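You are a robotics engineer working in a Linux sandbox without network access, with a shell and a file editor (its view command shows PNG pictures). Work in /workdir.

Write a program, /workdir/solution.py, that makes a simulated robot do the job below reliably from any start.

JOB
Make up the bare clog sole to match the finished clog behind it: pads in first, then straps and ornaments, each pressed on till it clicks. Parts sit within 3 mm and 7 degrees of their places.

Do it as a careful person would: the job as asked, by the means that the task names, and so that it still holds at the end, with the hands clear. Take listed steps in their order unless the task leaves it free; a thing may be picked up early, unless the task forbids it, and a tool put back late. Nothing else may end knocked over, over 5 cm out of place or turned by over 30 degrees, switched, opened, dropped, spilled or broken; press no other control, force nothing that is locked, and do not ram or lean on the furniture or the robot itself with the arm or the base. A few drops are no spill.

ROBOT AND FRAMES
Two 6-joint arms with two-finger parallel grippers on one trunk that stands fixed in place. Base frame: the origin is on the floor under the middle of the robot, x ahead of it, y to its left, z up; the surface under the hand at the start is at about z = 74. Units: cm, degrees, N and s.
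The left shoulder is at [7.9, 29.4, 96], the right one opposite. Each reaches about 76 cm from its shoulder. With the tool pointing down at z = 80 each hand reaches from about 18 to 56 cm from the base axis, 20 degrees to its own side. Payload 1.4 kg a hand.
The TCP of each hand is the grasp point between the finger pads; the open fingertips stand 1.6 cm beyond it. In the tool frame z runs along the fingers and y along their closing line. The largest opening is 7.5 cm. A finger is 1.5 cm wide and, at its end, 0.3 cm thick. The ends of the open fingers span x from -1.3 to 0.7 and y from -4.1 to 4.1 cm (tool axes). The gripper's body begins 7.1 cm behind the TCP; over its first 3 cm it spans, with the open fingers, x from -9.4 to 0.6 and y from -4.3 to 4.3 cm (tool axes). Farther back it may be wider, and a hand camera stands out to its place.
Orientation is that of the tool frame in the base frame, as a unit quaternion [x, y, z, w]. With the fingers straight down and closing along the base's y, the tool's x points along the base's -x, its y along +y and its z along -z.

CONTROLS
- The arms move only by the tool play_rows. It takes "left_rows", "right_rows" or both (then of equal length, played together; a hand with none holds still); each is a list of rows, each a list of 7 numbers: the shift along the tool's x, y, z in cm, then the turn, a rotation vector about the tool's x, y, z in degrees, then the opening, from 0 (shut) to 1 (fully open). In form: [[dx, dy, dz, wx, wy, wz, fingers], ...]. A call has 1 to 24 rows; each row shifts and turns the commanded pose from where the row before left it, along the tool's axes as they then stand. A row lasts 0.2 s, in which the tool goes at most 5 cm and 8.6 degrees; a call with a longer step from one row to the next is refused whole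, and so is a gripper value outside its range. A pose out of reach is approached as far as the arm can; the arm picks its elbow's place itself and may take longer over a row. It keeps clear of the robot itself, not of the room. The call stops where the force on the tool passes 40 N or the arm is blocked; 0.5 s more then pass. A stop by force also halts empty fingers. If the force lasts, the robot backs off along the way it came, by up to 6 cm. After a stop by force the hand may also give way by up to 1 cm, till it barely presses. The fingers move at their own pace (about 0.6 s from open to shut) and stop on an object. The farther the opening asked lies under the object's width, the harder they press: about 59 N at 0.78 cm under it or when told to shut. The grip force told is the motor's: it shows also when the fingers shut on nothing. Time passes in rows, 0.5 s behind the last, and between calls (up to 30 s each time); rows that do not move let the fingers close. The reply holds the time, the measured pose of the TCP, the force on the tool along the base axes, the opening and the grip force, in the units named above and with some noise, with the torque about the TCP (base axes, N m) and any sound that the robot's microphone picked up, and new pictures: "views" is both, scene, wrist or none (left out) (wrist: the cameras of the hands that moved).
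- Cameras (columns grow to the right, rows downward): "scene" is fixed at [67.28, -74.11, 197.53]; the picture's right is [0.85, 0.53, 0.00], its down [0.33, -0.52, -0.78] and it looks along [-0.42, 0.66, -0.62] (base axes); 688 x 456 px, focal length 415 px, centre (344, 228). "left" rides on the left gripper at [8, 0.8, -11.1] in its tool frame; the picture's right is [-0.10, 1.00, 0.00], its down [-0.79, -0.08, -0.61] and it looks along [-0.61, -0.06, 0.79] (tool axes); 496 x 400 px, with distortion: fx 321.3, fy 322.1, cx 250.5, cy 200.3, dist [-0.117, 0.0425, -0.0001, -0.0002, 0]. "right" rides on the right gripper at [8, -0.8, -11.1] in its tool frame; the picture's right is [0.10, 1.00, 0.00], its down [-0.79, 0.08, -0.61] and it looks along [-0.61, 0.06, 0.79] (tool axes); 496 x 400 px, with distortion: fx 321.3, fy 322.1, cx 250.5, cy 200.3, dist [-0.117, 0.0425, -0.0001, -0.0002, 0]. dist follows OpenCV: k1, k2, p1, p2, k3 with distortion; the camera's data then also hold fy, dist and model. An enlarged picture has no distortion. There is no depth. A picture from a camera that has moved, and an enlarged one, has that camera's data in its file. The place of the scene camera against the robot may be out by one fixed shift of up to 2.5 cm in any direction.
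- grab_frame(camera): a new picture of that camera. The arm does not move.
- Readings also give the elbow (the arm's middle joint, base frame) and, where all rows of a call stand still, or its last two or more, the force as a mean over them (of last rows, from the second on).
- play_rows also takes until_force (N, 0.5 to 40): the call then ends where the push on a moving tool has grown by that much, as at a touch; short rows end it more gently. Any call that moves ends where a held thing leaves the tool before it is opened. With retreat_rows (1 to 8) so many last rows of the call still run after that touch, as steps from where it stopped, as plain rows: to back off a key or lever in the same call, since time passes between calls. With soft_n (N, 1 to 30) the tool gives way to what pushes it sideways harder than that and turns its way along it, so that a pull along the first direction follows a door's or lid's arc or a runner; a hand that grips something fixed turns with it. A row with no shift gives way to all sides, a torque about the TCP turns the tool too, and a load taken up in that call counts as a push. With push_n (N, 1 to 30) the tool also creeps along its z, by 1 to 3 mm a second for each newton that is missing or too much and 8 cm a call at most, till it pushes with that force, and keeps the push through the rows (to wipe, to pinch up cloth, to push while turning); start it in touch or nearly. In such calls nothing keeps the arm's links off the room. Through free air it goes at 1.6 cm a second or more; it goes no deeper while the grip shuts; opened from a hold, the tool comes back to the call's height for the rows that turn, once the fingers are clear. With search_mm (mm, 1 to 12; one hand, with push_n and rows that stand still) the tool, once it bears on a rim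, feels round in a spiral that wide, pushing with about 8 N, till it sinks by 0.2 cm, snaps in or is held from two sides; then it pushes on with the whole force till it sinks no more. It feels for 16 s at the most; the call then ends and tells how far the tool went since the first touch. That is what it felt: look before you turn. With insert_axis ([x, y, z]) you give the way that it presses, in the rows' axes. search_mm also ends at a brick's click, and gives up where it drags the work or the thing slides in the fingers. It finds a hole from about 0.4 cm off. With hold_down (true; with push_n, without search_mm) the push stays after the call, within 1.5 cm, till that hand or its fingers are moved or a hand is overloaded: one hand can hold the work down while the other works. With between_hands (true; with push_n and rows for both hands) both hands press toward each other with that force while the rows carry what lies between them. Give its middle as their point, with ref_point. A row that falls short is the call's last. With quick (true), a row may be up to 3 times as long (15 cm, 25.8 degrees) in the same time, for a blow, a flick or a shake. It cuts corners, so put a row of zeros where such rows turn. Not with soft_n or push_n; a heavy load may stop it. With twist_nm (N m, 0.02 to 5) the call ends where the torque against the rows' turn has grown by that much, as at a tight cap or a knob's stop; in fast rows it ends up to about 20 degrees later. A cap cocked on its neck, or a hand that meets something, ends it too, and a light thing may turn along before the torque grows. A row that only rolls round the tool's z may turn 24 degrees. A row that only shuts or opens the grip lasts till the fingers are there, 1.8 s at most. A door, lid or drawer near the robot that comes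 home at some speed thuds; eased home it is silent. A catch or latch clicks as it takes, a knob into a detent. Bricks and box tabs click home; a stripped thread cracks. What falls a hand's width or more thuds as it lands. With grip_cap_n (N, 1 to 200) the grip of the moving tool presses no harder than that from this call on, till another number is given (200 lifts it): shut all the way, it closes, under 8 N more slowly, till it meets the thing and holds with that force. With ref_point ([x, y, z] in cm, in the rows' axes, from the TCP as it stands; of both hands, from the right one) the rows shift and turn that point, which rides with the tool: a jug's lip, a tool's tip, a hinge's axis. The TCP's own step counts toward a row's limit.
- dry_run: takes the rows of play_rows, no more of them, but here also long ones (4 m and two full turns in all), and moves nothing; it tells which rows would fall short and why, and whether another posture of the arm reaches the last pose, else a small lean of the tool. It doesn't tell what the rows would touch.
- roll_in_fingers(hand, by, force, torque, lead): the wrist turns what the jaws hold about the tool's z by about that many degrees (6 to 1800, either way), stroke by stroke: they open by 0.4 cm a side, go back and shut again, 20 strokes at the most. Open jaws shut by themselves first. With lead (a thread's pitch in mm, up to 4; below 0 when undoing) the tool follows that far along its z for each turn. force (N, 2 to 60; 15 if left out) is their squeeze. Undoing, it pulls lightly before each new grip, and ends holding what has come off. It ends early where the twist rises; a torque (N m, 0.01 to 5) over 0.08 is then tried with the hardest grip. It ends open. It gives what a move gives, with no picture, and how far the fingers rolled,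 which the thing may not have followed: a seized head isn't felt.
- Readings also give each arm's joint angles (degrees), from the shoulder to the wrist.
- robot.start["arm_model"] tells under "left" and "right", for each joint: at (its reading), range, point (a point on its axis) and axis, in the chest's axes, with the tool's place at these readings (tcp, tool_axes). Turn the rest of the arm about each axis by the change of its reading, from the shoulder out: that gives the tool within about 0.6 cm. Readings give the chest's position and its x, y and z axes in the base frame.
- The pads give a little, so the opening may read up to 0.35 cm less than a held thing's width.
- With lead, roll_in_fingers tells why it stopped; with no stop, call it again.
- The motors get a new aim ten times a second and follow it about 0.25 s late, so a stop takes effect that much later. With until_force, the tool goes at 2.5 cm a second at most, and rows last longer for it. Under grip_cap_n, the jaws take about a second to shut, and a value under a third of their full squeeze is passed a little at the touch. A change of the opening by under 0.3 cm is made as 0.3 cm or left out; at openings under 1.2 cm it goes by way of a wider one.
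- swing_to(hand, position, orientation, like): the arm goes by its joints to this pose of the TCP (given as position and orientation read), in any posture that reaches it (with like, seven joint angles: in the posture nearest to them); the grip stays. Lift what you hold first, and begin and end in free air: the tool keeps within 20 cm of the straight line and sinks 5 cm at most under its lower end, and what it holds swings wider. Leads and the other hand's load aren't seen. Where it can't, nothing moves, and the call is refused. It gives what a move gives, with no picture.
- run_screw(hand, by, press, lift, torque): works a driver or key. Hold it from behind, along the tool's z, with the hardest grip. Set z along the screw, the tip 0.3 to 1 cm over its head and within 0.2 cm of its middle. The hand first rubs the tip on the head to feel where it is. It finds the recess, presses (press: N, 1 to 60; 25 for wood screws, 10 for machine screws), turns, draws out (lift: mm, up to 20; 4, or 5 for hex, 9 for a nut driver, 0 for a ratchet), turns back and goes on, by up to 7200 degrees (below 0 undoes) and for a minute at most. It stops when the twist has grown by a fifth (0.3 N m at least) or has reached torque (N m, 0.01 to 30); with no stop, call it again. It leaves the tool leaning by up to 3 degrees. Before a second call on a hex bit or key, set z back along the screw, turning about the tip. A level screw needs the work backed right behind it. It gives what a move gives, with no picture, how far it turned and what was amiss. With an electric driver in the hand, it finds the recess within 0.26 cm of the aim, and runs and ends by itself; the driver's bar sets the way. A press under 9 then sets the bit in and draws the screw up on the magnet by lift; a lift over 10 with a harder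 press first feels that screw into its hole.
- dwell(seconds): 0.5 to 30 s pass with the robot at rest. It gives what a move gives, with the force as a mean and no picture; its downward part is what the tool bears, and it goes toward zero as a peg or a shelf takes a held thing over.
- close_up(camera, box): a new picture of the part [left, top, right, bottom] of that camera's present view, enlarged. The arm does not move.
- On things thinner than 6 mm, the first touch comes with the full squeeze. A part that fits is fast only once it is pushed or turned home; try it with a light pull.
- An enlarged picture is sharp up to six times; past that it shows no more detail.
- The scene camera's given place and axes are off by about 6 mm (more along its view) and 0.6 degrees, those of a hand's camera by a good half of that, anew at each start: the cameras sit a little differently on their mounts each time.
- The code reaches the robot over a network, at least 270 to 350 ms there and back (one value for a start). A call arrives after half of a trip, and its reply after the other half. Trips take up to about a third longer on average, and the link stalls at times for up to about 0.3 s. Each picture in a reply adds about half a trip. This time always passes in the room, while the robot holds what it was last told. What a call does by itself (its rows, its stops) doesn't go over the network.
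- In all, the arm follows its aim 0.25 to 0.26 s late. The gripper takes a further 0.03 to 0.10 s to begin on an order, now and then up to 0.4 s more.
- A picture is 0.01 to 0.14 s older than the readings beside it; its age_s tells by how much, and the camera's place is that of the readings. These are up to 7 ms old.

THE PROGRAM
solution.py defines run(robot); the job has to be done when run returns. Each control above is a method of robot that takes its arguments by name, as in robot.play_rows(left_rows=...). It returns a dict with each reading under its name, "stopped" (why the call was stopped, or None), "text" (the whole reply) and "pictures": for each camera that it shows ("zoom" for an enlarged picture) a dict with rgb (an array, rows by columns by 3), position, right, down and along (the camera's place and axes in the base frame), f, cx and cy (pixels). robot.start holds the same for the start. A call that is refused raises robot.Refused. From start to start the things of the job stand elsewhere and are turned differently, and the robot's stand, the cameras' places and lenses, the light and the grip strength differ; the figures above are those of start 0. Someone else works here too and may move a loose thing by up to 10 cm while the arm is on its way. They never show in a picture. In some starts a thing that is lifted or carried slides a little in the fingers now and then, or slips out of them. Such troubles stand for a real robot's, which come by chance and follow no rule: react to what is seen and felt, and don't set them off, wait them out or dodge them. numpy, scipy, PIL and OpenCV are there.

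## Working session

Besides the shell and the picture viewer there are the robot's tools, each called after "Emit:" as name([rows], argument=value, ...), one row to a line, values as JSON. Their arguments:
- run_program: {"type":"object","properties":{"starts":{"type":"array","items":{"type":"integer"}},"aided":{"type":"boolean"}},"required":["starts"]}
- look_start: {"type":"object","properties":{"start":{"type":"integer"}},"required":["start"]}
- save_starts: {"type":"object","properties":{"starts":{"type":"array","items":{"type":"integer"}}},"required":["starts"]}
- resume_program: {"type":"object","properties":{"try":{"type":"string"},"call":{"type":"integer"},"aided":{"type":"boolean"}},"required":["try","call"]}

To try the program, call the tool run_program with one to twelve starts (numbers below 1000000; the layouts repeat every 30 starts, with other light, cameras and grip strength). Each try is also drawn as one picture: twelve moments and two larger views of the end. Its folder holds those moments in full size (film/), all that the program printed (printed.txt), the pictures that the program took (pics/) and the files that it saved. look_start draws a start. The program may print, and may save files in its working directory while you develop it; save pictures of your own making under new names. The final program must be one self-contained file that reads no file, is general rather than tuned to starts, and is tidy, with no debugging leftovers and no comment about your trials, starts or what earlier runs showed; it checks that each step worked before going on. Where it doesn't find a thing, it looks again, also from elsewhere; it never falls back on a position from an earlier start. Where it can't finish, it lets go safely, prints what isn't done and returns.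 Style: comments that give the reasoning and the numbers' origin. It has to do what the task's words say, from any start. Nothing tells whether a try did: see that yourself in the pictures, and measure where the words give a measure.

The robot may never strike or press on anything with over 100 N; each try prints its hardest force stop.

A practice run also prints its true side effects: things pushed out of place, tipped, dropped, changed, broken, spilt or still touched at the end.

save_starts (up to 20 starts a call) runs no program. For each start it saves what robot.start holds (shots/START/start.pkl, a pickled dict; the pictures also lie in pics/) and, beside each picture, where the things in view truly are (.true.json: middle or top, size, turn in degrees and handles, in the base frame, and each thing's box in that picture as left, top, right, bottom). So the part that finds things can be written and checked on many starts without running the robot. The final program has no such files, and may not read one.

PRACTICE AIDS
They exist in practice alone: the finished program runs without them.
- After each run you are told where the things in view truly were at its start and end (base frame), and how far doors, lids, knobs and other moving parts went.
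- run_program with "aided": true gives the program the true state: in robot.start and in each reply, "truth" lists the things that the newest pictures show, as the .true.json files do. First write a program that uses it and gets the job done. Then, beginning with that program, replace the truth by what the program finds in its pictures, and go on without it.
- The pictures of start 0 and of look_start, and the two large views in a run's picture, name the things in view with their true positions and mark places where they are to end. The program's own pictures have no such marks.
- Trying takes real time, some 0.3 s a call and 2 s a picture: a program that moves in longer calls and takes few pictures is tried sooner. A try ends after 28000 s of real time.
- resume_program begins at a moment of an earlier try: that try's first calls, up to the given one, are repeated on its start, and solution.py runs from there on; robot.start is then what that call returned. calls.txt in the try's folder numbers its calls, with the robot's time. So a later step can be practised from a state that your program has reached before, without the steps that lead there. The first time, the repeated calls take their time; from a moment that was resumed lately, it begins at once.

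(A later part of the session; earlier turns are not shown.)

Emit:
run_program(starts=[210,211,213,222,227,228,232,233,234,236,237,238])

```text
start 210: the program ran to its end; ended at 971 s after 633 calls; force stops 0; side effects: none; picture: runs/036_start210/film.png
truly, at the start (base frame, cm): bare clog sole middle [45.8, 13.5, 75.7], turned -10.0 degrees; round clog pad middle [58.7, -0.8, 74.4], turned -137.0 degrees; long clog pad middle [46.4, -9.4, 74.4], turned -95.0 degrees; yellow clog strap middle [55.4, 28.0, 76.2], turned -60.0 degrees; brass ornament middle [43.0, 3.9, 74.4], turned -127.0 degrees; red clog strap middle [44.7, 34.5, 76.8], turned -86.0 degrees; flower ornament middle [37.0, 2.9, 74.4], turned -54.0 degrees; blue clog strap middle [41.3, 27.6, 77.4], turned -69.0 degrees; brass ornament middle [39.5, -7.8, 74.4], turned -108.0 degrees; knob rose middle [49.3, -37.0, 74.4], turned -90.0 degrees; red tape gun middle [50.7, 59.2, 76.9], turned 5.0 degrees; keyhole shield middle [48.8, -43.0, 74.4], turned -90.0 degrees; small brown carton right bottom flap middle [39.1, 79.5, 74.4], turned to -0.0 degrees (shut 90.0, open 0.0)
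truly, at the end (base frame, cm): bare clog sole middle [45.8, 13.5, 75.7], turned -9.0 degrees; round clog pad middle [37.9, 14.7, 77.2], turned -10.0 degrees; long clog pad middle [51.0, 12.8, 77.2], turned 170.0 degrees; yellow clog strap middle [54.3, 12.3, 78.6], turned 170.0 degrees; brass ornament middle [46.8, 13.2, 83.1], turned -133.0 degrees; red clog strap middle [50.6, 12.8, 79.2], turned 171.0 degrees; flower ornament middle [50.6, 12.8, 81.9], turned -9.0 degrees; blue clog strap middle [46.8, 13.2, 79.8], turned 171.0 degrees; brass ornament middle [54.3, 12.3, 80.8], turned -69.0 degrees; keyhole shield middle [48.8, -43.0, 74.4], turned -90.0 degrees; knob rose middle [49.3, -37.0, 74.4], turned -90.0 degrees; latch bolt middle [55.4, -44.3, 74.9], turned -90.0 degrees; red tape gun middle [50.7, 59.2, 76.9], turned 5.0 degrees; dead bolt middle [61.3, -45.8, 75.2], turned -90.0 degrees
truly, parts that move: small brown carton right bottom flap turns from 90 (shut) to 0 (open) degrees: -0 at the start, -0 to -0 on the way, -0 at the end
The clog is made up.

start 211: the program ran to its end; ended at 806 s after 546 calls; force stops 0; side effects: none; picture: runs/036_start211/film.png
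truly, at the start (base frame, cm): bare clog sole middle [47.3, 17.7, 75.7], turned 84.0 degrees; round clog pad middle [37.1, 7.6, 74.4], turned -87.0 degrees; long clog pad middle [30.4, 4.1, 74.4], turned -77.0 degrees; yellow clog strap middle [58.3, 35.0, 76.2], turned -113.0 degrees; brass ornament middle [30.7, 18.0, 74.4], turned -82.0 degrees; red clog strap middle [49.7, 43.5, 76.8], turned -51.0 degrees; flower ornament middle [41.3, 1.1, 74.4], turned 4.0 degrees; blue clog strap middle [37.7, 37.7, 77.4], turned -121.0 degrees; brass ornament middle [36.1, 0.5, 74.4], turned -118.0 degrees; finished clog middle [67.8, 15.5, 82.8], turned -90.0 degrees; knob rose middle [44.3, -37.0, 74.4], turned -90.0 degrees; red tape gun middle [45.7, 59.2, 76.9], turned 5.0 degrees; pattern riser middle [67.8, 15.5, 76.0], turned -90.0 degrees
truly, at the end (base frame, cm): bare clog sole middle [47.3, 17.7, 75.7], turned 84.0 degrees; round clog pad middle [46.7, 9.8, 77.2], turned -96.0 degrees; long clog pad middle [47.6, 22.9, 77.2], turned -96.0 degrees; yellow clog strap middle [47.9, 26.3, 78.6], turned -96.0 degrees; brass ornament middle [47.9, 26.3, 80.8], turned -14.0 degrees; red clog strap middle [47.7, 22.5, 79.2], turned -96.0 degrees; flower ornament middle [47.7, 22.5, 81.9], turned 84.0 degrees; blue clog strap middle [47.5, 18.7, 79.8], turned -96.0 degrees; brass ornament middle [47.5, 18.7, 83.1], turned -156.0 degrees; keyhole shield middle [43.8, -43.0, 74.4], turned -90.0 degrees; knob rose middle [44.3, -37.0, 74.4], turned -90.0 degrees; latch follower middle [44.3, -49.2, 75.1], turned -90.0 degrees; latch bolt middle [50.4, -44.3, 74.9], turned -90.0 degrees; red tape gun middle [45.7, 59.2, 76.9], turned 5.0 degrees; dead bolt middle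 [56.3, -45.8, 75.2], turned -90.0 degrees; snib slide middle [62.0, -38.7, 75.0], turned -90.0 degrees
truly, parts that move: small brown carton right bottom flap turns from 90 (shut) to 0 (open) degrees: -0 at the start, -0 to -0 on the way, -0 at the end; small brown carton back top flap turns from 90 (shut) to 0 (open) degrees: 0 at the start, 0 to 0 on the way, 0 at the end; small brown carton back wall turns from 90 (shut) to 0 (open) degrees: 178 at the start, 178 to 178 on the way, 178 at the end; small brown carton back bottom flap turns from 90 (shut) to 0 (open) degrees: 0 at the start, 0 to 0 on the way, 0 at the end; small brown carton right top flap turns from 90 (shut) to 0 (open) degrees: -0 at the start, -0 to -0 on the way, -0 at the end; small brown carton right wall turns from 90 (shut) to 0 (open) degrees: 2 at the start, 2 to 2 on the way, 2 at the end
The clog is made up.

start 213: the program ran to its end; ended at 902 s after 584 calls; force stops 0; side effects: none; picture: runs/036_start213/film.png
truly, at the start (base frame, cm): bare clog sole middle [49.9, 17.8, 75.7], turned -83.0 degrees; round clog pad middle [56.8, -7.8, 74.4], turned -98.0 degrees; long clog pad middle [45.8, 0.1, 74.4], turned -92.0 degrees; yellow clog strap middle [54.4, 34.9, 76.2], turned -85.0 degrees; brass ornament middle [34.3, 9.1, 74.4], turned -104.0 degrees; red clog strap middle [52.9, 44.4, 76.8], turned -85.0 degrees; flower ornament middle [35.0, -0.1, 74.4], turned -67.0 degrees; blue clog strap middle [35.2, 25.7, 77.4], turned -87.0 degrees; brass ornament middle [47.9, -8.9, 74.4], turned -80.0 degrees; knob rose middle [49.3, -37.0, 74.4], turned -90.0 degrees; red tape gun middle [50.7, 59.2, 76.9], turned 5.0 degrees; keyhole shield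 middle [48.8, -43.0, 74.4], turned -90.0 degrees; small brown carton right bottom flap middle [39.1, 79.5, 74.4], turned to -0.0 degrees (shut 90.0, open 0.0)
truly, at the end (base frame, cm): bare clog sole middle [49.9, 17.8, 75.7], turned -83.0 degrees; round clog pad middle [48.8, 25.8, 77.2], turned -83.0 degrees; long clog pad middle [50.7, 12.7, 77.2], turned -83.0 degrees; yellow clog strap middle [51.3, 9.3, 78.6], turned -83.0 degrees; brass ornament middle [49.9, 16.7, 83.1], turned -158.0 degrees; red clog strap middle [50.6, 13.0, 79.2], turned -83.0 degrees; flower ornament middle [50.6, 13.0, 81.9], turned -143.0 degrees; blue clog strap middle [49.9, 16.7, 79.8], turned -83.0 degrees; brass ornament middle [51.3, 9.3, 80.8], turned -98.0 degrees; keyhole shield middle [48.8, -43.0, 74.4], turned -90.0 degrees; knob rose middle [49.3, -37.0, 74.4], turned -90.0 degrees; latch follower middle [49.3, -49.2, 75.1], turned -90.0 degrees; latch bolt middle [55.4, -44.3, 74.9], turned -90.0 degrees; red tape gun middle [50.7, 59.2, 76.9], turned 5.0 degrees; dead bolt middle [61.3, -45.8, 75.2], turned -90.0 degrees
truly, parts that move: small brown carton right bottom flap turns from 90 (shut) to 0 (open) degrees: -0 at the start, -0 to -0 on the way, -0 at the end; small brown carton back wall turns from 90 (shut) to 0 (open) degrees: 178 at the start, 178 to 178 on the way, 178 at the end; small brown carton back top flap turns from 90 (shut) to 0 (open) degrees: 0 at the start, 0 to 0 on the way, 0 at the end
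The clog is made up.

start 222: the program ran to its end; ended at 937 s after 614 calls; force stops 0; side effects: none; picture: runs/036_start222/film.png
truly, at the start (base frame, cm): bare clog sole middle [49.5, 16.1, 75.7], turned -72.0 degrees; round clog pad middle [52.9, -2.8, 74.4], turned -65.0 degrees; long clog pad middle [43.3, -4.0, 74.4], turned -84.0 degrees; yellow clog strap middle [43.4, 33.1, 76.2], turned -95.0 degrees; brass ornament middle [28.0, 13.0, 74.4], turned -90.0 degrees; red clog strap middle [52.0, 38.3, 76.8], turned -82.0 degrees; flower ornament middle [33.6, 7.7, 74.4], turned 131.0 degrees; blue clog strap middle [35.0, 32.1, 77.4], turned -117.0 degrees; brass ornament middle [38.3, -9.2, 74.4], turned 126.0 degrees; knob rose middle [44.3, -37.0, 74.4], turned -90.0 degrees; keyhole shield middle [43.8, -43.0, 74.4], turned -90.0 degrees; finished clog middle [67.8, 15.5, 82.8], turned -90.0 degrees; pattern riser middle [67.8, 15.5, 76.0], turned -90.0 degrees; latch bolt middle [50.4, -44.3, 74.9], turned -90.0 degrees; red tape gun middle [45.7, 59.2, 76.9], turned 5.0 degrees; latch follower middle [44.3, -49.2, 75.1], turned -90.0 degrees
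truly, at the end (base frame, cm): bare clog sole middle [49.3, 16.2, 75.7], turned -72.0 degrees; round clog pad middle [46.6, 23.8, 77.2], turned -72.0 degrees; long clog pad middle [51.1, 11.3, 77.2], turned -72.0 degrees; yellow clog strap middle [52.1, 8.1, 78.6], turned -72.0 degrees; brass ornament middle [52.1, 8.1, 80.8], turned -88.0 degrees; red clog strap middle [50.8, 11.6, 79.2], turned -72.0 degrees; flower ornament middle [50.8, 11.6, 81.9], turned 108.0 degrees; blue clog strap middle [49.4, 15.2, 79.8], turned -72.0 degrees; brass ornament middle [49.4, 15.2, 83.1], turned 158.0 degrees; keyhole shield middle [43.8, -43.0, 74.4], turned -90.0 degrees; latch follower middle [44.3, -49.2, 75.1], turned -90.0 degrees; knob rose middle [44.3, -37.0, 74.4], turned -90.0 degrees; latch bolt middle [50.4, -44.3, 74.9], turned -90.0 degrees; red tape gun middle [45.7, 59.2, 76.9], turned 5.0 degrees; dead bolt middle [56.3, -45.8, 75.2], turned -90.0 degrees; snib slide middle [62.0, -38.7, 75.0], turned -90.0 degrees
truly, parts that move: small brown carton right bottom flap turns from 90 (shut) to 0 (open) degrees: -0 at the start, -0 to -0 on the way, -0 at the end
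The clog is made up.

start 227: the program ran to its end; ended at 989 s after 664 calls; force stops 0; side effects: none; picture: runs/036_start227/film.png
truly, at the start (base frame, cm): bare clog sole middle [44.5, 7.2, 75.7], turned -105.0 degrees; round clog pad middle [34.7, -20.7, 74.4], turned 60.0 degrees; long clog pad middle [34.6, -11.0, 74.4], turned -36.0 degrees; yellow clog strap middle [42.1, 24.1, 76.2], turned -73.0 degrees; brass ornament middle [30.3, 1.5, 74.4], turned -67.0 degrees; red clog strap middle [45.6, 33.4, 76.8], turned -102.0 degrees; flower ornament middle [31.9, -4.3, 74.4], turned 166.0 degrees; blue clog strap middle [32.8, 25.8, 77.4], turned -123.0 degrees; brass ornament middle [41.0, -21.6, 74.4], turned -82.0 degrees; red tape gun middle [40.7, 49.2, 76.9], turned 5.0 degrees; knob rose middle [39.3, -47.0, 74.4], turned -90.0 degrees; small brown carton right bottom flap middle [29.1, 69.5, 74.4], turned to -0.0 degrees (shut 90.0, open 0.0); small brown carton right wall middle [37.3, 69.5, 74.4], turned to 2.0 degrees (shut 90.0, open 0.0); small brown carton back bottom flap middle [28.7, 73.0, 75.1], turned to 0.0 degrees (shut 90.0, open 0.0); keyhole shield middle [38.8, -53.0, 74.4], turned -90.0 degrees; small brown carton back wall middle [37.3, 73.0, 75.1], turned to 178.0 degrees (shut 90.0, open 0.0)
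truly, at the end (base frame, cm): bare clog sole middle [44.5, 7.2, 75.7], turned -105.0 degrees; round clog pad middle [46.5, 15.0, 77.2], turned -105.0 degrees; long clog pad middle [43.2, 2.1, 77.2], turned 75.0 degrees; yellow clog strap middle [42.4, -1.1, 78.6], turned -105.0 degrees; brass ornament middle [44.0, 6.3, 83.1], turned -106.0 degrees; red clog strap middle [43.2, 2.6, 79.2], turned -105.0 degrees; flower ornament middle [43.2, 2.6, 81.9], turned 134.0 degrees; blue clog strap middle [44.0, 6.3, 79.8], turned -106.0 degrees; brass ornament middle [42.4, -1.1, 80.8], turned -15.0 degrees; knob rose middle [39.3, -47.0, 74.4], turned -90.0 degrees; red tape gun middle [40.7, 49.2, 76.9], turned 5.0 degrees; keyhole shield middle [38.8, -53.0, 74.4], turned -90.0 degrees; latch follower middle [39.3, -59.2, 75.1], turned -90.0 degrees; latch bolt middle [45.4, -54.3, 74.9], turned -90.0 degrees; dead bolt middle [51.3, -55.8, 75.2], turned -90.0 degrees; small brown carton back bottom flap middle [28.7, 73.0, 75.1], turned to 0.0 degrees (shut 90.0, open 0.0)
truly, parts that move: small brown carton right bottom flap turns from 90 (shut) to 0 (open) degrees: -0 at the start, -0 to -0 on the way, -0 at the end; small brown carton right wall turns from 90 (shut) to 0 (open) degrees: 2 at the start, 2 to 2 on the way, 2 at the end; small brown carton back bottom flap turns from 90 (shut) to 0 (open) degrees: 0 at the start, 0 to 0 on the way, 0 at the end; small brown carton back wall turns from 90 (shut) to 0 (open) degrees: 178 at the start, 178 to 178 on the way, 178 at the end; small brown carton back top flap turns from 90 (shut) to 0 (open) degrees: 0 at the start, 0 to 0 on the way, 0 at the end; small brown carton right top flap turns from 90 (shut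) to 0 (open) degrees: -0 at the start, -0 to -0 on the way, -0 at the end
The round pad: it was not where it had been seen.
The clog is made up.

start 228: the program ran to its end; ended at 1024 s after 668 calls; force stops 0; side effects: none; picture: runs/036_start228/film.png
truly, at the start (base frame, cm): bare clog sole middle [51.5, 2.4, 75.7], turned -73.0 degrees; round clog pad middle [62.7, -18.8, 74.4], turned -89.0 degrees; long clog pad middle [37.7, -6.5, 74.4], turned -174.0 degrees; yellow clog strap middle [52.3, 19.1, 76.2], turned -105.0 degrees; brass ornament middle [35.7, 0.0, 74.4], turned -93.0 degrees; red clog strap middle [64.6, 27.2, 76.8], turned -116.0 degrees; flower ornament middle [45.3, -21.6, 74.4], turned -76.0 degrees; blue clog strap middle [35.5, 19.2, 77.4], turned -110.0 degrees; brass ornament middle [46.9, -26.5, 74.4], turned 164.0 degrees; red tape gun middle [50.7, 44.2, 76.9], turned 5.0 degrees; small brown carton right bottom flap middle [39.1, 64.5, 74.4], turned to -0.0 degrees (shut 90.0, open 0.0); small brown carton back bottom flap middle [38.7, 68.0, 75.1], turned to 0.0 degrees (shut 90.0, open 0.0); small brown carton right wall middle [47.3, 64.5, 74.4], turned to 2.0 degrees (shut 90.0, open 0.0); small brown carton back wall middle [47.3, 68.0, 75.1], turned to 178.0 degrees (shut 90.0, open 0.0); knob rose middle [49.3, -52.0, 74.4], turned -90.0 degrees; small brown carton back top flap middle [56.0, 68.0, 75.1], turned to 0.0 degrees (shut 90.0, open 0.0)
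truly, at the end (base frame, cm): bare clog sole middle [51.5, 2.3, 75.7], turned -73.0 degrees; round clog pad middle [49.1, 9.9, 77.2], turned -74.0 degrees; long clog pad middle [53.3, -2.5, 77.2], turned 106.0 degrees; yellow clog strap middle [54.2, -5.8, 78.6], turned -73.0 degrees; brass ornament middle [51.6, 1.3, 83.1], turned -90.0 degrees; red clog strap middle [52.9, -2.2, 79.2], turned -73.0 degrees; flower ornament middle [52.9, -2.2, 81.9], turned -12.0 degrees; blue clog strap middle [51.6, 1.3, 79.8], turned -73.0 degrees; brass ornament middle [54.2, -5.8, 80.8], turned 169.0 degrees; red tape gun middle [50.7, 44.2, 76.9], turned 5.0 degrees; keyhole shield middle [48.8, -58.0, 74.4], turned -90.0 degrees; small brown carton back bottom flap middle [38.7, 68.0, 75.1], turned to 0.0 degrees (shut 90.0, open 0.0); latch follower middle [49.3, -64.2, 75.1], turned -90.0 degrees; small brown carton back wall middle [47.3, 68.0, 75.1], turned to 178.0 degrees (shut 90.0, open 0.0); latch bolt middle [55.4, -59.3, 74.9], turned -90.0 degrees
truly, parts that move: small brown carton right bottom flap turns from 90 (shut) to 0 (open) degrees: -0 at the start, -0 to -0 on the way, -0 at the end; small brown carton back bottom flap turns from 90 (shut) to 0 (open) degrees: 0 at the start, 0 to 0 on the way, 0 at the end; small brown carton right wall turns from 90 (shut) to 0 (open) degrees: 2 at the start, 2 to 2 on the way, 2 at the end; small brown carton back wall turns from 90 (shut) to 0 (open) degrees: 178 at the start, 178 to 178 on the way, 178 at the end; small brown carton back top flap turns from 90 (shut) to 0 (open) degrees: 0 at the start, 0 to 0 on the way, 0 at the end; small brown carton right top flap turns from 90 (shut) to 0 (open) degrees: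 -0 at the start, -0 to -0 on the way, -0 at the end
The clog is made up.

start 232: the program ran to its end; ended at 1149 s after 736 calls; force stops 0; side effects: none; picture: runs/036_start232/film.png
truly, at the start (base frame, cm): bare clog sole middle [47.5, 15.8, 75.7], turned -86.0 degrees; round clog pad middle [59.7, 0.7, 74.4], turned -49.0 degrees; long clog pad middle [48.4, -2.4, 74.4], turned -96.0 degrees; yellow clog strap middle [60.1, 27.1, 76.2], turned -104.0 degrees; brass ornament middle [34.3, 7.9, 74.4], turned -100.0 degrees; red clog strap middle [61.4, 40.6, 76.8], turned -108.0 degrees; flower ornament middle [51.6, -9.1, 74.4], turned -84.0 degrees; blue clog strap middle [39.7, 35.9, 75.0], turned 103.0 degrees; brass ornament middle [46.1, -12.2, 74.4], turned -75.0 degrees; finished clog middle [72.8, 15.5, 82.8], turned -90.0 degrees; pattern riser middle [72.8, 15.5, 76.0], turned -90.0 degrees
truly, at the end (base frame, cm): bare clog sole middle [47.6, 15.8, 75.7], turned -85.0 degrees; round clog pad middle [46.8, 23.7, 77.2], turned -85.0 degrees; long clog pad middle [48.1, 10.7, 77.2], turned -86.0 degrees; yellow clog strap middle [48.5, 7.2, 78.6], turned -85.0 degrees; brass ornament middle [47.5, 14.8, 83.1], turned -130.0 degrees; red clog strap middle [48.0, 11.0, 79.2], turned -86.0 degrees; flower ornament middle [48.0, 11.0, 81.9], turned -86.0 degrees; blue clog strap middle [47.5, 14.8, 79.8], turned 95.0 degrees; brass ornament middle [48.5, 7.2, 80.8], turned -68.0 degrees; keyhole shield middle [48.8, -43.0, 74.4], turned -90.0 degrees; knob rose middle [49.3, -37.0, 74.4], turned -90.0 degrees; latch bolt middle [55.4, -44.3, 74.9], turned -90.0 degrees; red tape gun middle [50.7, 59.2, 76.9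], turned 5.0 degrees; dead bolt middle [61.3, -45.8, 75.2], turned -90.0 degrees
truly, parts that move: small brown carton back top flap turns from 90 (shut) to 0 (open) degrees: 0 at the start, 0 to 0 on the way, 0 at the end; small brown carton back wall turns from 90 (shut) to 0 (open) degrees: 178 at the start, 178 to 178 on the way, 178 at the end; small brown carton right bottom flap turns from 90 (shut) to 0 (open) degrees: -0 at the start, -0 to -0 on the way, -0 at the end
The long pad: it was not where it had been seen.
The blue strap: it is out of reach.
The clog is made up.

start 233: the program ran to its end; ended at 875 s after 599 calls; force stops 0; side effects: none; picture: runs/036_start233/film.png
truly, at the start (base frame, cm): bare clog sole middle [50.1, 20.6, 75.7], turned -80.0 degrees; round clog pad middle [52.9, -0.3, 74.4], turned -102.0 degrees; long clog pad middle [43.5, -4.1, 74.4], turned -91.0 degrees; yellow clog strap middle [49.4, 39.5, 76.2], turned -93.0 degrees; brass ornament middle [28.1, 20.4, 74.4], turned 22.0 degrees; red clog strap middle [37.1, 34.6, 76.8], turned -102.0 degrees; flower ornament middle [28.9, 14.8, 74.4], turned -118.0 degrees; blue clog strap middle [35.2, 45.7, 75.0], turned -171.0 degrees; brass ornament middle [29.4, -1.6, 74.4], turned -97.0 degrees; finished clog middle [67.8, 20.5, 82.8], turned -90.0 degrees; knob rose middle [44.3, -32.0, 74.4], turned -90.0 degrees; pattern riser middle [67.8, 20.5, 76.0], turned -90.0 degrees
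truly, at the end (base frame, cm): bare clog sole middle [50.2, 20.5, 75.7], turned -80.0 degrees; round clog pad middle [48.5, 28.5, 77.2], turned -80.0 degrees; long clog pad middle [51.1, 15.5, 77.2], turned -81.0 degrees; yellow clog strap middle [51.9, 12.1, 78.6], turned -80.0 degrees; brass ornament middle [51.9, 12.1, 80.8], turned -63.0 degrees; red clog strap middle [51.1, 15.8, 79.2], turned -80.0 degrees; flower ornament middle [51.1, 15.8, 81.9], turned -140.0 degrees; blue clog strap middle [50.2, 19.5, 79.8], turned -80.0 degrees; brass ornament middle [50.2, 19.5, 83.1], turned -108.0 degrees; latch follower middle [44.3, -44.2, 75.1], turned -90.0 degrees; keyhole shield middle [43.8, -38.0, 74.4], turned -90.0 degrees; knob rose middle [44.3, -32.0, 74.4], turned -90.0 degrees; latch bolt middle [50.4, -39.2, 74.9], turned -90.0 degrees; dead bolt middle [56.3, -40.7, 75.2], turned -90.0 degrees; red tape gun middle [45.7, 64.2, 76.9], turned 5.0 degrees; snib slide middle [62.0, -33.7, 75.0], turned -90.0 degrees
truly, parts that move: small brown carton back bottom flap turns from 90 (shut) to 0 (open) degrees: 0 at the start, 0 to 0 on the way, 0 at the end; small brown carton right bottom flap turns from 90 (shut) to 0 (open) degrees: -0 at the start, -0 to -0 on the way, -0 at the end
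The long pad: it was not where it had been seen.
The clog is made up.

start 234: the program ran to its end; ended at 1038 s after 673 calls; force stops 0; side effects: none; picture: runs/036_start234/film.png
truly, at the start (base frame, cm): bare clog sole middle [55.4, 5.8, 75.7], turned -96.0 degrees; round clog pad middle [62.8, -17.1, 74.4], turned -114.0 degrees; long clog pad middle [52.2, -12.9, 74.4], turned 128.0 degrees; yellow clog strap middle [70.4, 24.9, 76.2], turned -63.0 degrees; brass ornament middle [45.3, -2.4, 74.4], turned 48.0 degrees; red clog strap middle [57.3, 32.7, 76.8], turned -64.0 degrees; flower ornament middle [45.5, -9.0, 74.4], turned -81.0 degrees; blue clog strap middle [44.9, 27.0, 77.4], turned -76.0 degrees; brass ornament middle [37.9, -9.2, 74.4], turned -1.0 degrees; knob rose middle [54.3, -47.0, 74.4], turned -90.0 degrees; keyhole shield middle [53.8, -53.0, 74.4], turned -90.0 degrees
truly, at the end (base frame, cm): bare clog sole middle [55.4, 5.7, 75.7], turned -96.0 degrees; round clog pad middle [56.2, 13.6, 77.2], turned 83.0 degrees; long clog pad middle [55.0, 0.6, 77.2], turned 82.0 degrees; yellow clog strap middle [54.7, -2.9, 78.6], turned -96.0 degrees; brass ornament middle [54.7, -2.9, 80.8], turned 26.0 degrees; red clog strap middle [55.0, 0.9, 79.2], turned -96.0 degrees; flower ornament middle [55.0, 0.9, 81.9], turned -97.0 degrees; blue clog strap middle [55.2, 4.7, 79.8], turned -96.0 degrees; brass ornament middle [55.2, 4.7, 83.1], turned 26.0 degrees; red tape gun middle [55.7, 49.2, 76.9], turned 5.0 degrees; latch follower middle [54.3, -59.2, 75.1], turned -90.0 degrees; small brown carton back bottom flap middle [43.7, 73.0, 75.1], turned to 0.0 degrees (shut 90.0, open 0.0); latch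 bolt middle [60.4, -54.3, 74.9], turned -90.0 degrees
truly, parts that move: small brown carton back bottom flap turns from 90 (shut) to 0 (open) degrees: 0 at the start, 0 to 0 on the way, 0 at the end; small brown carton right wall turns from 90 (shut) to 0 (open) degrees: 2 at the start, 2 to 2 on the way, 2 at the end; small brown carton right bottom flap turns from 90 (shut) to 0 (open) degrees: -0 at the start, -0 to -0 on the way, -0 at the end; small brown carton back wall turns from 90 (shut) to 0 (open) degrees: 178 at the start, 178 to 178 on the way, 178 at the end; small brown carton right top flap turns from 90 (shut) to 0 (open) degrees: -0 at the start, -0 to -0 on the way, -0 at the end; small brown carton back top flap turns from 90 (shut) to 0 (open) degrees: 0 at the start, 0 to 0 on the way, 0 at the end
The clog is made up.

start 236: the program ran to its end; ended at 836 s after 543 calls; force stops 0; side effects: none; picture: runs/036_start236/film.png
truly, at the start (base frame, cm): bare clog sole middle [48.1, 15.7, 75.7], turned -80.0 degrees; round clog pad middle [53.0, -7.2, 74.4], turned -66.0 degrees; long clog pad middle [40.4, -6.2, 74.4], turned -87.0 degrees; yellow clog strap middle [55.4, 34.3, 76.2], turned -107.0 degrees; brass ornament middle [36.9, 8.7, 74.4], turned -111.0 degrees; red clog strap middle [57.0, 41.6, 76.8], turned -64.0 degrees; flower ornament middle [32.3, 5.1, 74.4], turned -87.0 degrees; blue clog strap middle [31.4, 32.3, 77.4], turned -57.0 degrees; brass ornament middle [36.4, 0.2, 74.4], turned -70.0 degrees; finished clog middle [67.8, 15.5, 82.8], turned -90.0 degrees; red tape gun middle [45.7, 59.2, 76.9], turned 5.0 degrees; pattern riser middle [67.8, 15.5, 76.0], turned -90.0 degrees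; knob rose middle [44.3, -37.0, 74.4], turned -90.0 degrees
truly, at the end (base frame, cm): bare clog sole middle [48.1, 15.7, 75.7], turned -80.0 degrees; round clog pad middle [46.7, 23.5, 77.2], turned 101.0 degrees; long clog pad middle [49.1, 10.7, 77.2], turned -81.0 degrees; yellow clog strap middle [49.8, 7.3, 78.6], turned -80.0 degrees; brass ornament middle [49.8, 7.3, 80.8], turned -178.0 degrees; red clog strap middle [49.0, 11.0, 79.2], turned -80.0 degrees; flower ornament middle [49.0, 11.0, 81.9], turned -140.0 degrees; blue clog strap middle [48.1, 14.7, 79.8], turned -81.0 degrees; brass ornament middle [48.1, 14.7, 83.1], turned -76.0 degrees; keyhole shield middle [43.8, -43.0, 74.4], turned -90.0 degrees; latch follower middle [44.3, -49.2, 75.1], turned -90.0 degrees; knob rose middle [44.3, -37.0, 74.4], turned -90.0 degrees; latch bolt middle [50.4, -44.3, 74.9], turned -90.0 degrees; red tape gun middle [45.7, 59.2, 76.9], turned 5.0 degrees; dead bolt middle [56.3, -45.8, 75.2], turned -90.0 degrees; snib slide middle [62.0, -38.7, 75.0], turned -90.0 degrees
truly, parts that move: small brown carton back top flap turns from 90 (shut) to 0 (open) degrees: 0 at the start, 0 to 0 on the way, 0 at the end; small brown carton back wall turns from 90 (shut) to 0 (open) degrees: 178 at the start, 178 to 178 on the way, 178 at the end
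The round pad: it was not where it had been seen.
The clog is made up.

start 237: the program ran to its end; ended at 967 s after 634 calls; force stops 0; side effects: none; picture: runs/036_start237/film.png
truly, at the start (base frame, cm): bare clog sole middle [46.0, 7.2, 75.7], turned -73.0 degrees; round clog pad middle [60.0, -13.2, 74.4], turned -73.0 degrees; long clog pad middle [41.9, -14.1, 74.4], turned -91.0 degrees; yellow clog strap middle [53.8, 23.5, 76.2], turned -86.0 degrees; brass ornament middle [32.2, 5.1, 74.4], turned 86.0 degrees; red clog strap middle [60.4, 31.5, 76.8], turned -88.0 degrees; flower ornament middle [30.8, -13.8, 74.4], turned -101.0 degrees; blue clog strap middle [37.1, 30.9, 75.0], turned -144.0 degrees; brass ornament middle [35.8, -16.0, 74.4], turned -79.0 degrees; red tape gun middle [45.7, 49.2, 76.9], turned 5.0 degrees; small brown carton right bottom flap middle [34.1, 69.5, 74.4], turned to -0.0 degrees (shut 90.0, open 0.0); knob rose middle [44.3, -47.0, 74.4], turned -90.0 degrees; small brown carton back bottom flap middle [33.7, 73.0, 75.1], turned to 0.0 degrees (shut 90.0, open 0.0); small brown carton right wall middle [42.3, 69.5, 74.4], turned to 2.0 degrees (shut 90.0, open 0.0); small brown carton back wall middle [42.3, 73.0, 75.1], turned to 178.0 degrees (shut 90.0, open 0.0); small brown carton right top flap middle [50.6, 69.5, 74.4], turned to -0.0 degrees (shut 90.0, open 0.0)
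truly, at the end (base frame, cm): bare clog sole middle [46.0, 7.2, 75.7], turned -73.0 degrees; round clog pad middle [43.4, 14.9, 77.2], turned -73.0 degrees; long clog pad middle [47.7, 2.3, 77.2], turned -73.0 degrees; yellow clog strap middle [48.7, -0.9, 78.6], turned -73.0 degrees; brass ornament middle [46.1, 6.2, 83.1], turned 12.0 degrees; red clog strap middle [47.5, 2.7, 79.2], turned -73.0 degrees; flower ornament middle [47.5, 2.7, 81.9], turned -133.0 degrees; blue clog strap middle [46.1, 6.2, 79.8], turned -73.0 degrees; brass ornament middle [48.7, -0.9, 80.8], turned -89.0 degrees; knob rose middle [44.3, -47.0, 74.4], turned -90.0 degrees; red tape gun middle [45.7, 49.2, 76.9], turned 5.0 degrees; keyhole shield middle [43.8, -53.0, 74.4], turned -90.0 degrees; latch follower middle [44.3, -59.2, 75.1], turned -90.0 degrees; latch bolt middle [50.4, -54.3, 74.9], turned -90.0 degrees; small brown carton back bottom flap middle [33.7, 73.0, 75.1], turned to 0.0 degrees (shut 90.0, open 0.0); dead bolt middle [56.3, -55.8, 75.2], turned -90.0 degrees
truly, parts that move: small brown carton right bottom flap turns from 90 (shut) to 0 (open) degrees: -0 at the start, -0 to -0 on the way, -0 at the end; small brown carton back bottom flap turns from 90 (shut) to 0 (open) degrees: 0 at the start, 0 to 0 on the way, 0 at the end; small brown carton right wall turns from 90 (shut) to 0 (open) degrees: 2 at the start, 2 to 2 on the way, 2 at the end; small brown carton back wall turns from 90 (shut) to 0 (open) degrees: 178 at the start, 178 to 178 on the way, 178 at the end; small brown carton right top flap turns from 90 (shut) to 0 (open) degrees: -0 at the start, -0 to -0 on the way, -0 at the end; small brown carton back top flap turns from 90 (shut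) to 0 (open) degrees: 0 at the start, 0 to 0 on the way, 0 at the end
The clog is made up.

start 238: the program ran to its end; ended at 1093 s after 688 calls; force stops 0; side effects: none; picture: runs/036_start238/film.png
truly, at the start (base frame, cm): bare clog sole middle [47.1, 15.9, 75.7], turned -84.0 degrees; round clog pad middle [55.9, -4.6, 74.4], turned -102.0 degrees; long clog pad middle [44.4, -8.5, 74.4], turned -101.0 degrees; yellow clog strap middle [54.9, 32.3, 76.2], turned -90.0 degrees; brass ornament middle [35.2, 2.8, 74.4], turned -110.0 degrees; red clog strap middle [63.4, 40.1, 76.8], turned -55.0 degrees; flower ornament middle [36.2, -2.4, 74.4], turned -137.0 degrees; blue clog strap middle [41.5, 43.7, 75.0], turned 114.0 degrees; brass ornament middle [35.7, -11.9, 74.4], turned -110.0 degrees; red tape gun middle [50.7, 59.2, 76.9], turned 5.0 degrees; knob rose middle [49.3, -37.0, 74.4], turned -90.0 degrees; small brown carton right bottom flap middle [39.1, 79.5, 74.4], turned to -0.0 degrees (shut 90.0, open 0.0); keyhole shield middle [48.8, -43.0, 74.4], turned -90.0 degrees; small brown carton back bottom flap middle [38.7, 83.0, 75.1], turned to 0.0 degrees (shut 90.0, open 0.0)
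truly, at the end (base frame, cm): bare clog sole middle [47.1, 15.9, 75.7], turned -84.0 degrees; round clog pad middle [46.2, 24.0, 77.2], turned -84.0 degrees; long clog pad middle [47.8, 10.8, 77.2], turned -85.0 degrees; yellow clog strap middle [48.1, 7.4, 78.6], turned -84.0 degrees; brass ornament middle [47.0, 14.9, 83.1], turned -147.0 degrees; red clog strap middle [47.6, 11.2, 79.2], turned -85.0 degrees; flower ornament middle [47.6, 11.2, 81.9], turned -145.0 degrees; blue clog strap middle [47.0, 14.9, 79.8], turned -84.0 degrees; brass ornament middle [48.1, 7.4, 80.8], turned 109.0 degrees; keyhole shield middle [48.8, -43.0, 74.4], turned -90.0 degrees; latch follower middle [49.3, -49.2, 75.1], turned -90.0 degrees; knob rose middle [49.3, -37.0, 74.4], turned -90.0 degrees; latch bolt middle [55.4, -44.3, 74.9], turned -90.0 degrees; red tape gun middle [50.7, 59.2, 76.9], turned 5.0 degrees; dead bolt middle [61.3, -45.8, 75.2], turned -90.0 degrees
truly, parts that move: small brown carton right bottom flap turns from 90 (shut) to 0 (open) degrees: -0 at the start, -0 to -0 on the way, -0 at the end; small brown carton back bottom flap turns from 90 (shut) to 0 (open) degrees: 0 at the start, 0 to 0 on the way, 0 at the end; small brown carton back top flap turns from 90 (shut) to 0 (open) degrees: 0 at the start, 0 to 0 on the way, 0 at the end; small brown carton back wall turns from 90 (shut) to 0 (open) degrees: 178 at the start, 178 to 178 on the way, 178 at the end
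The clog is made up.
```

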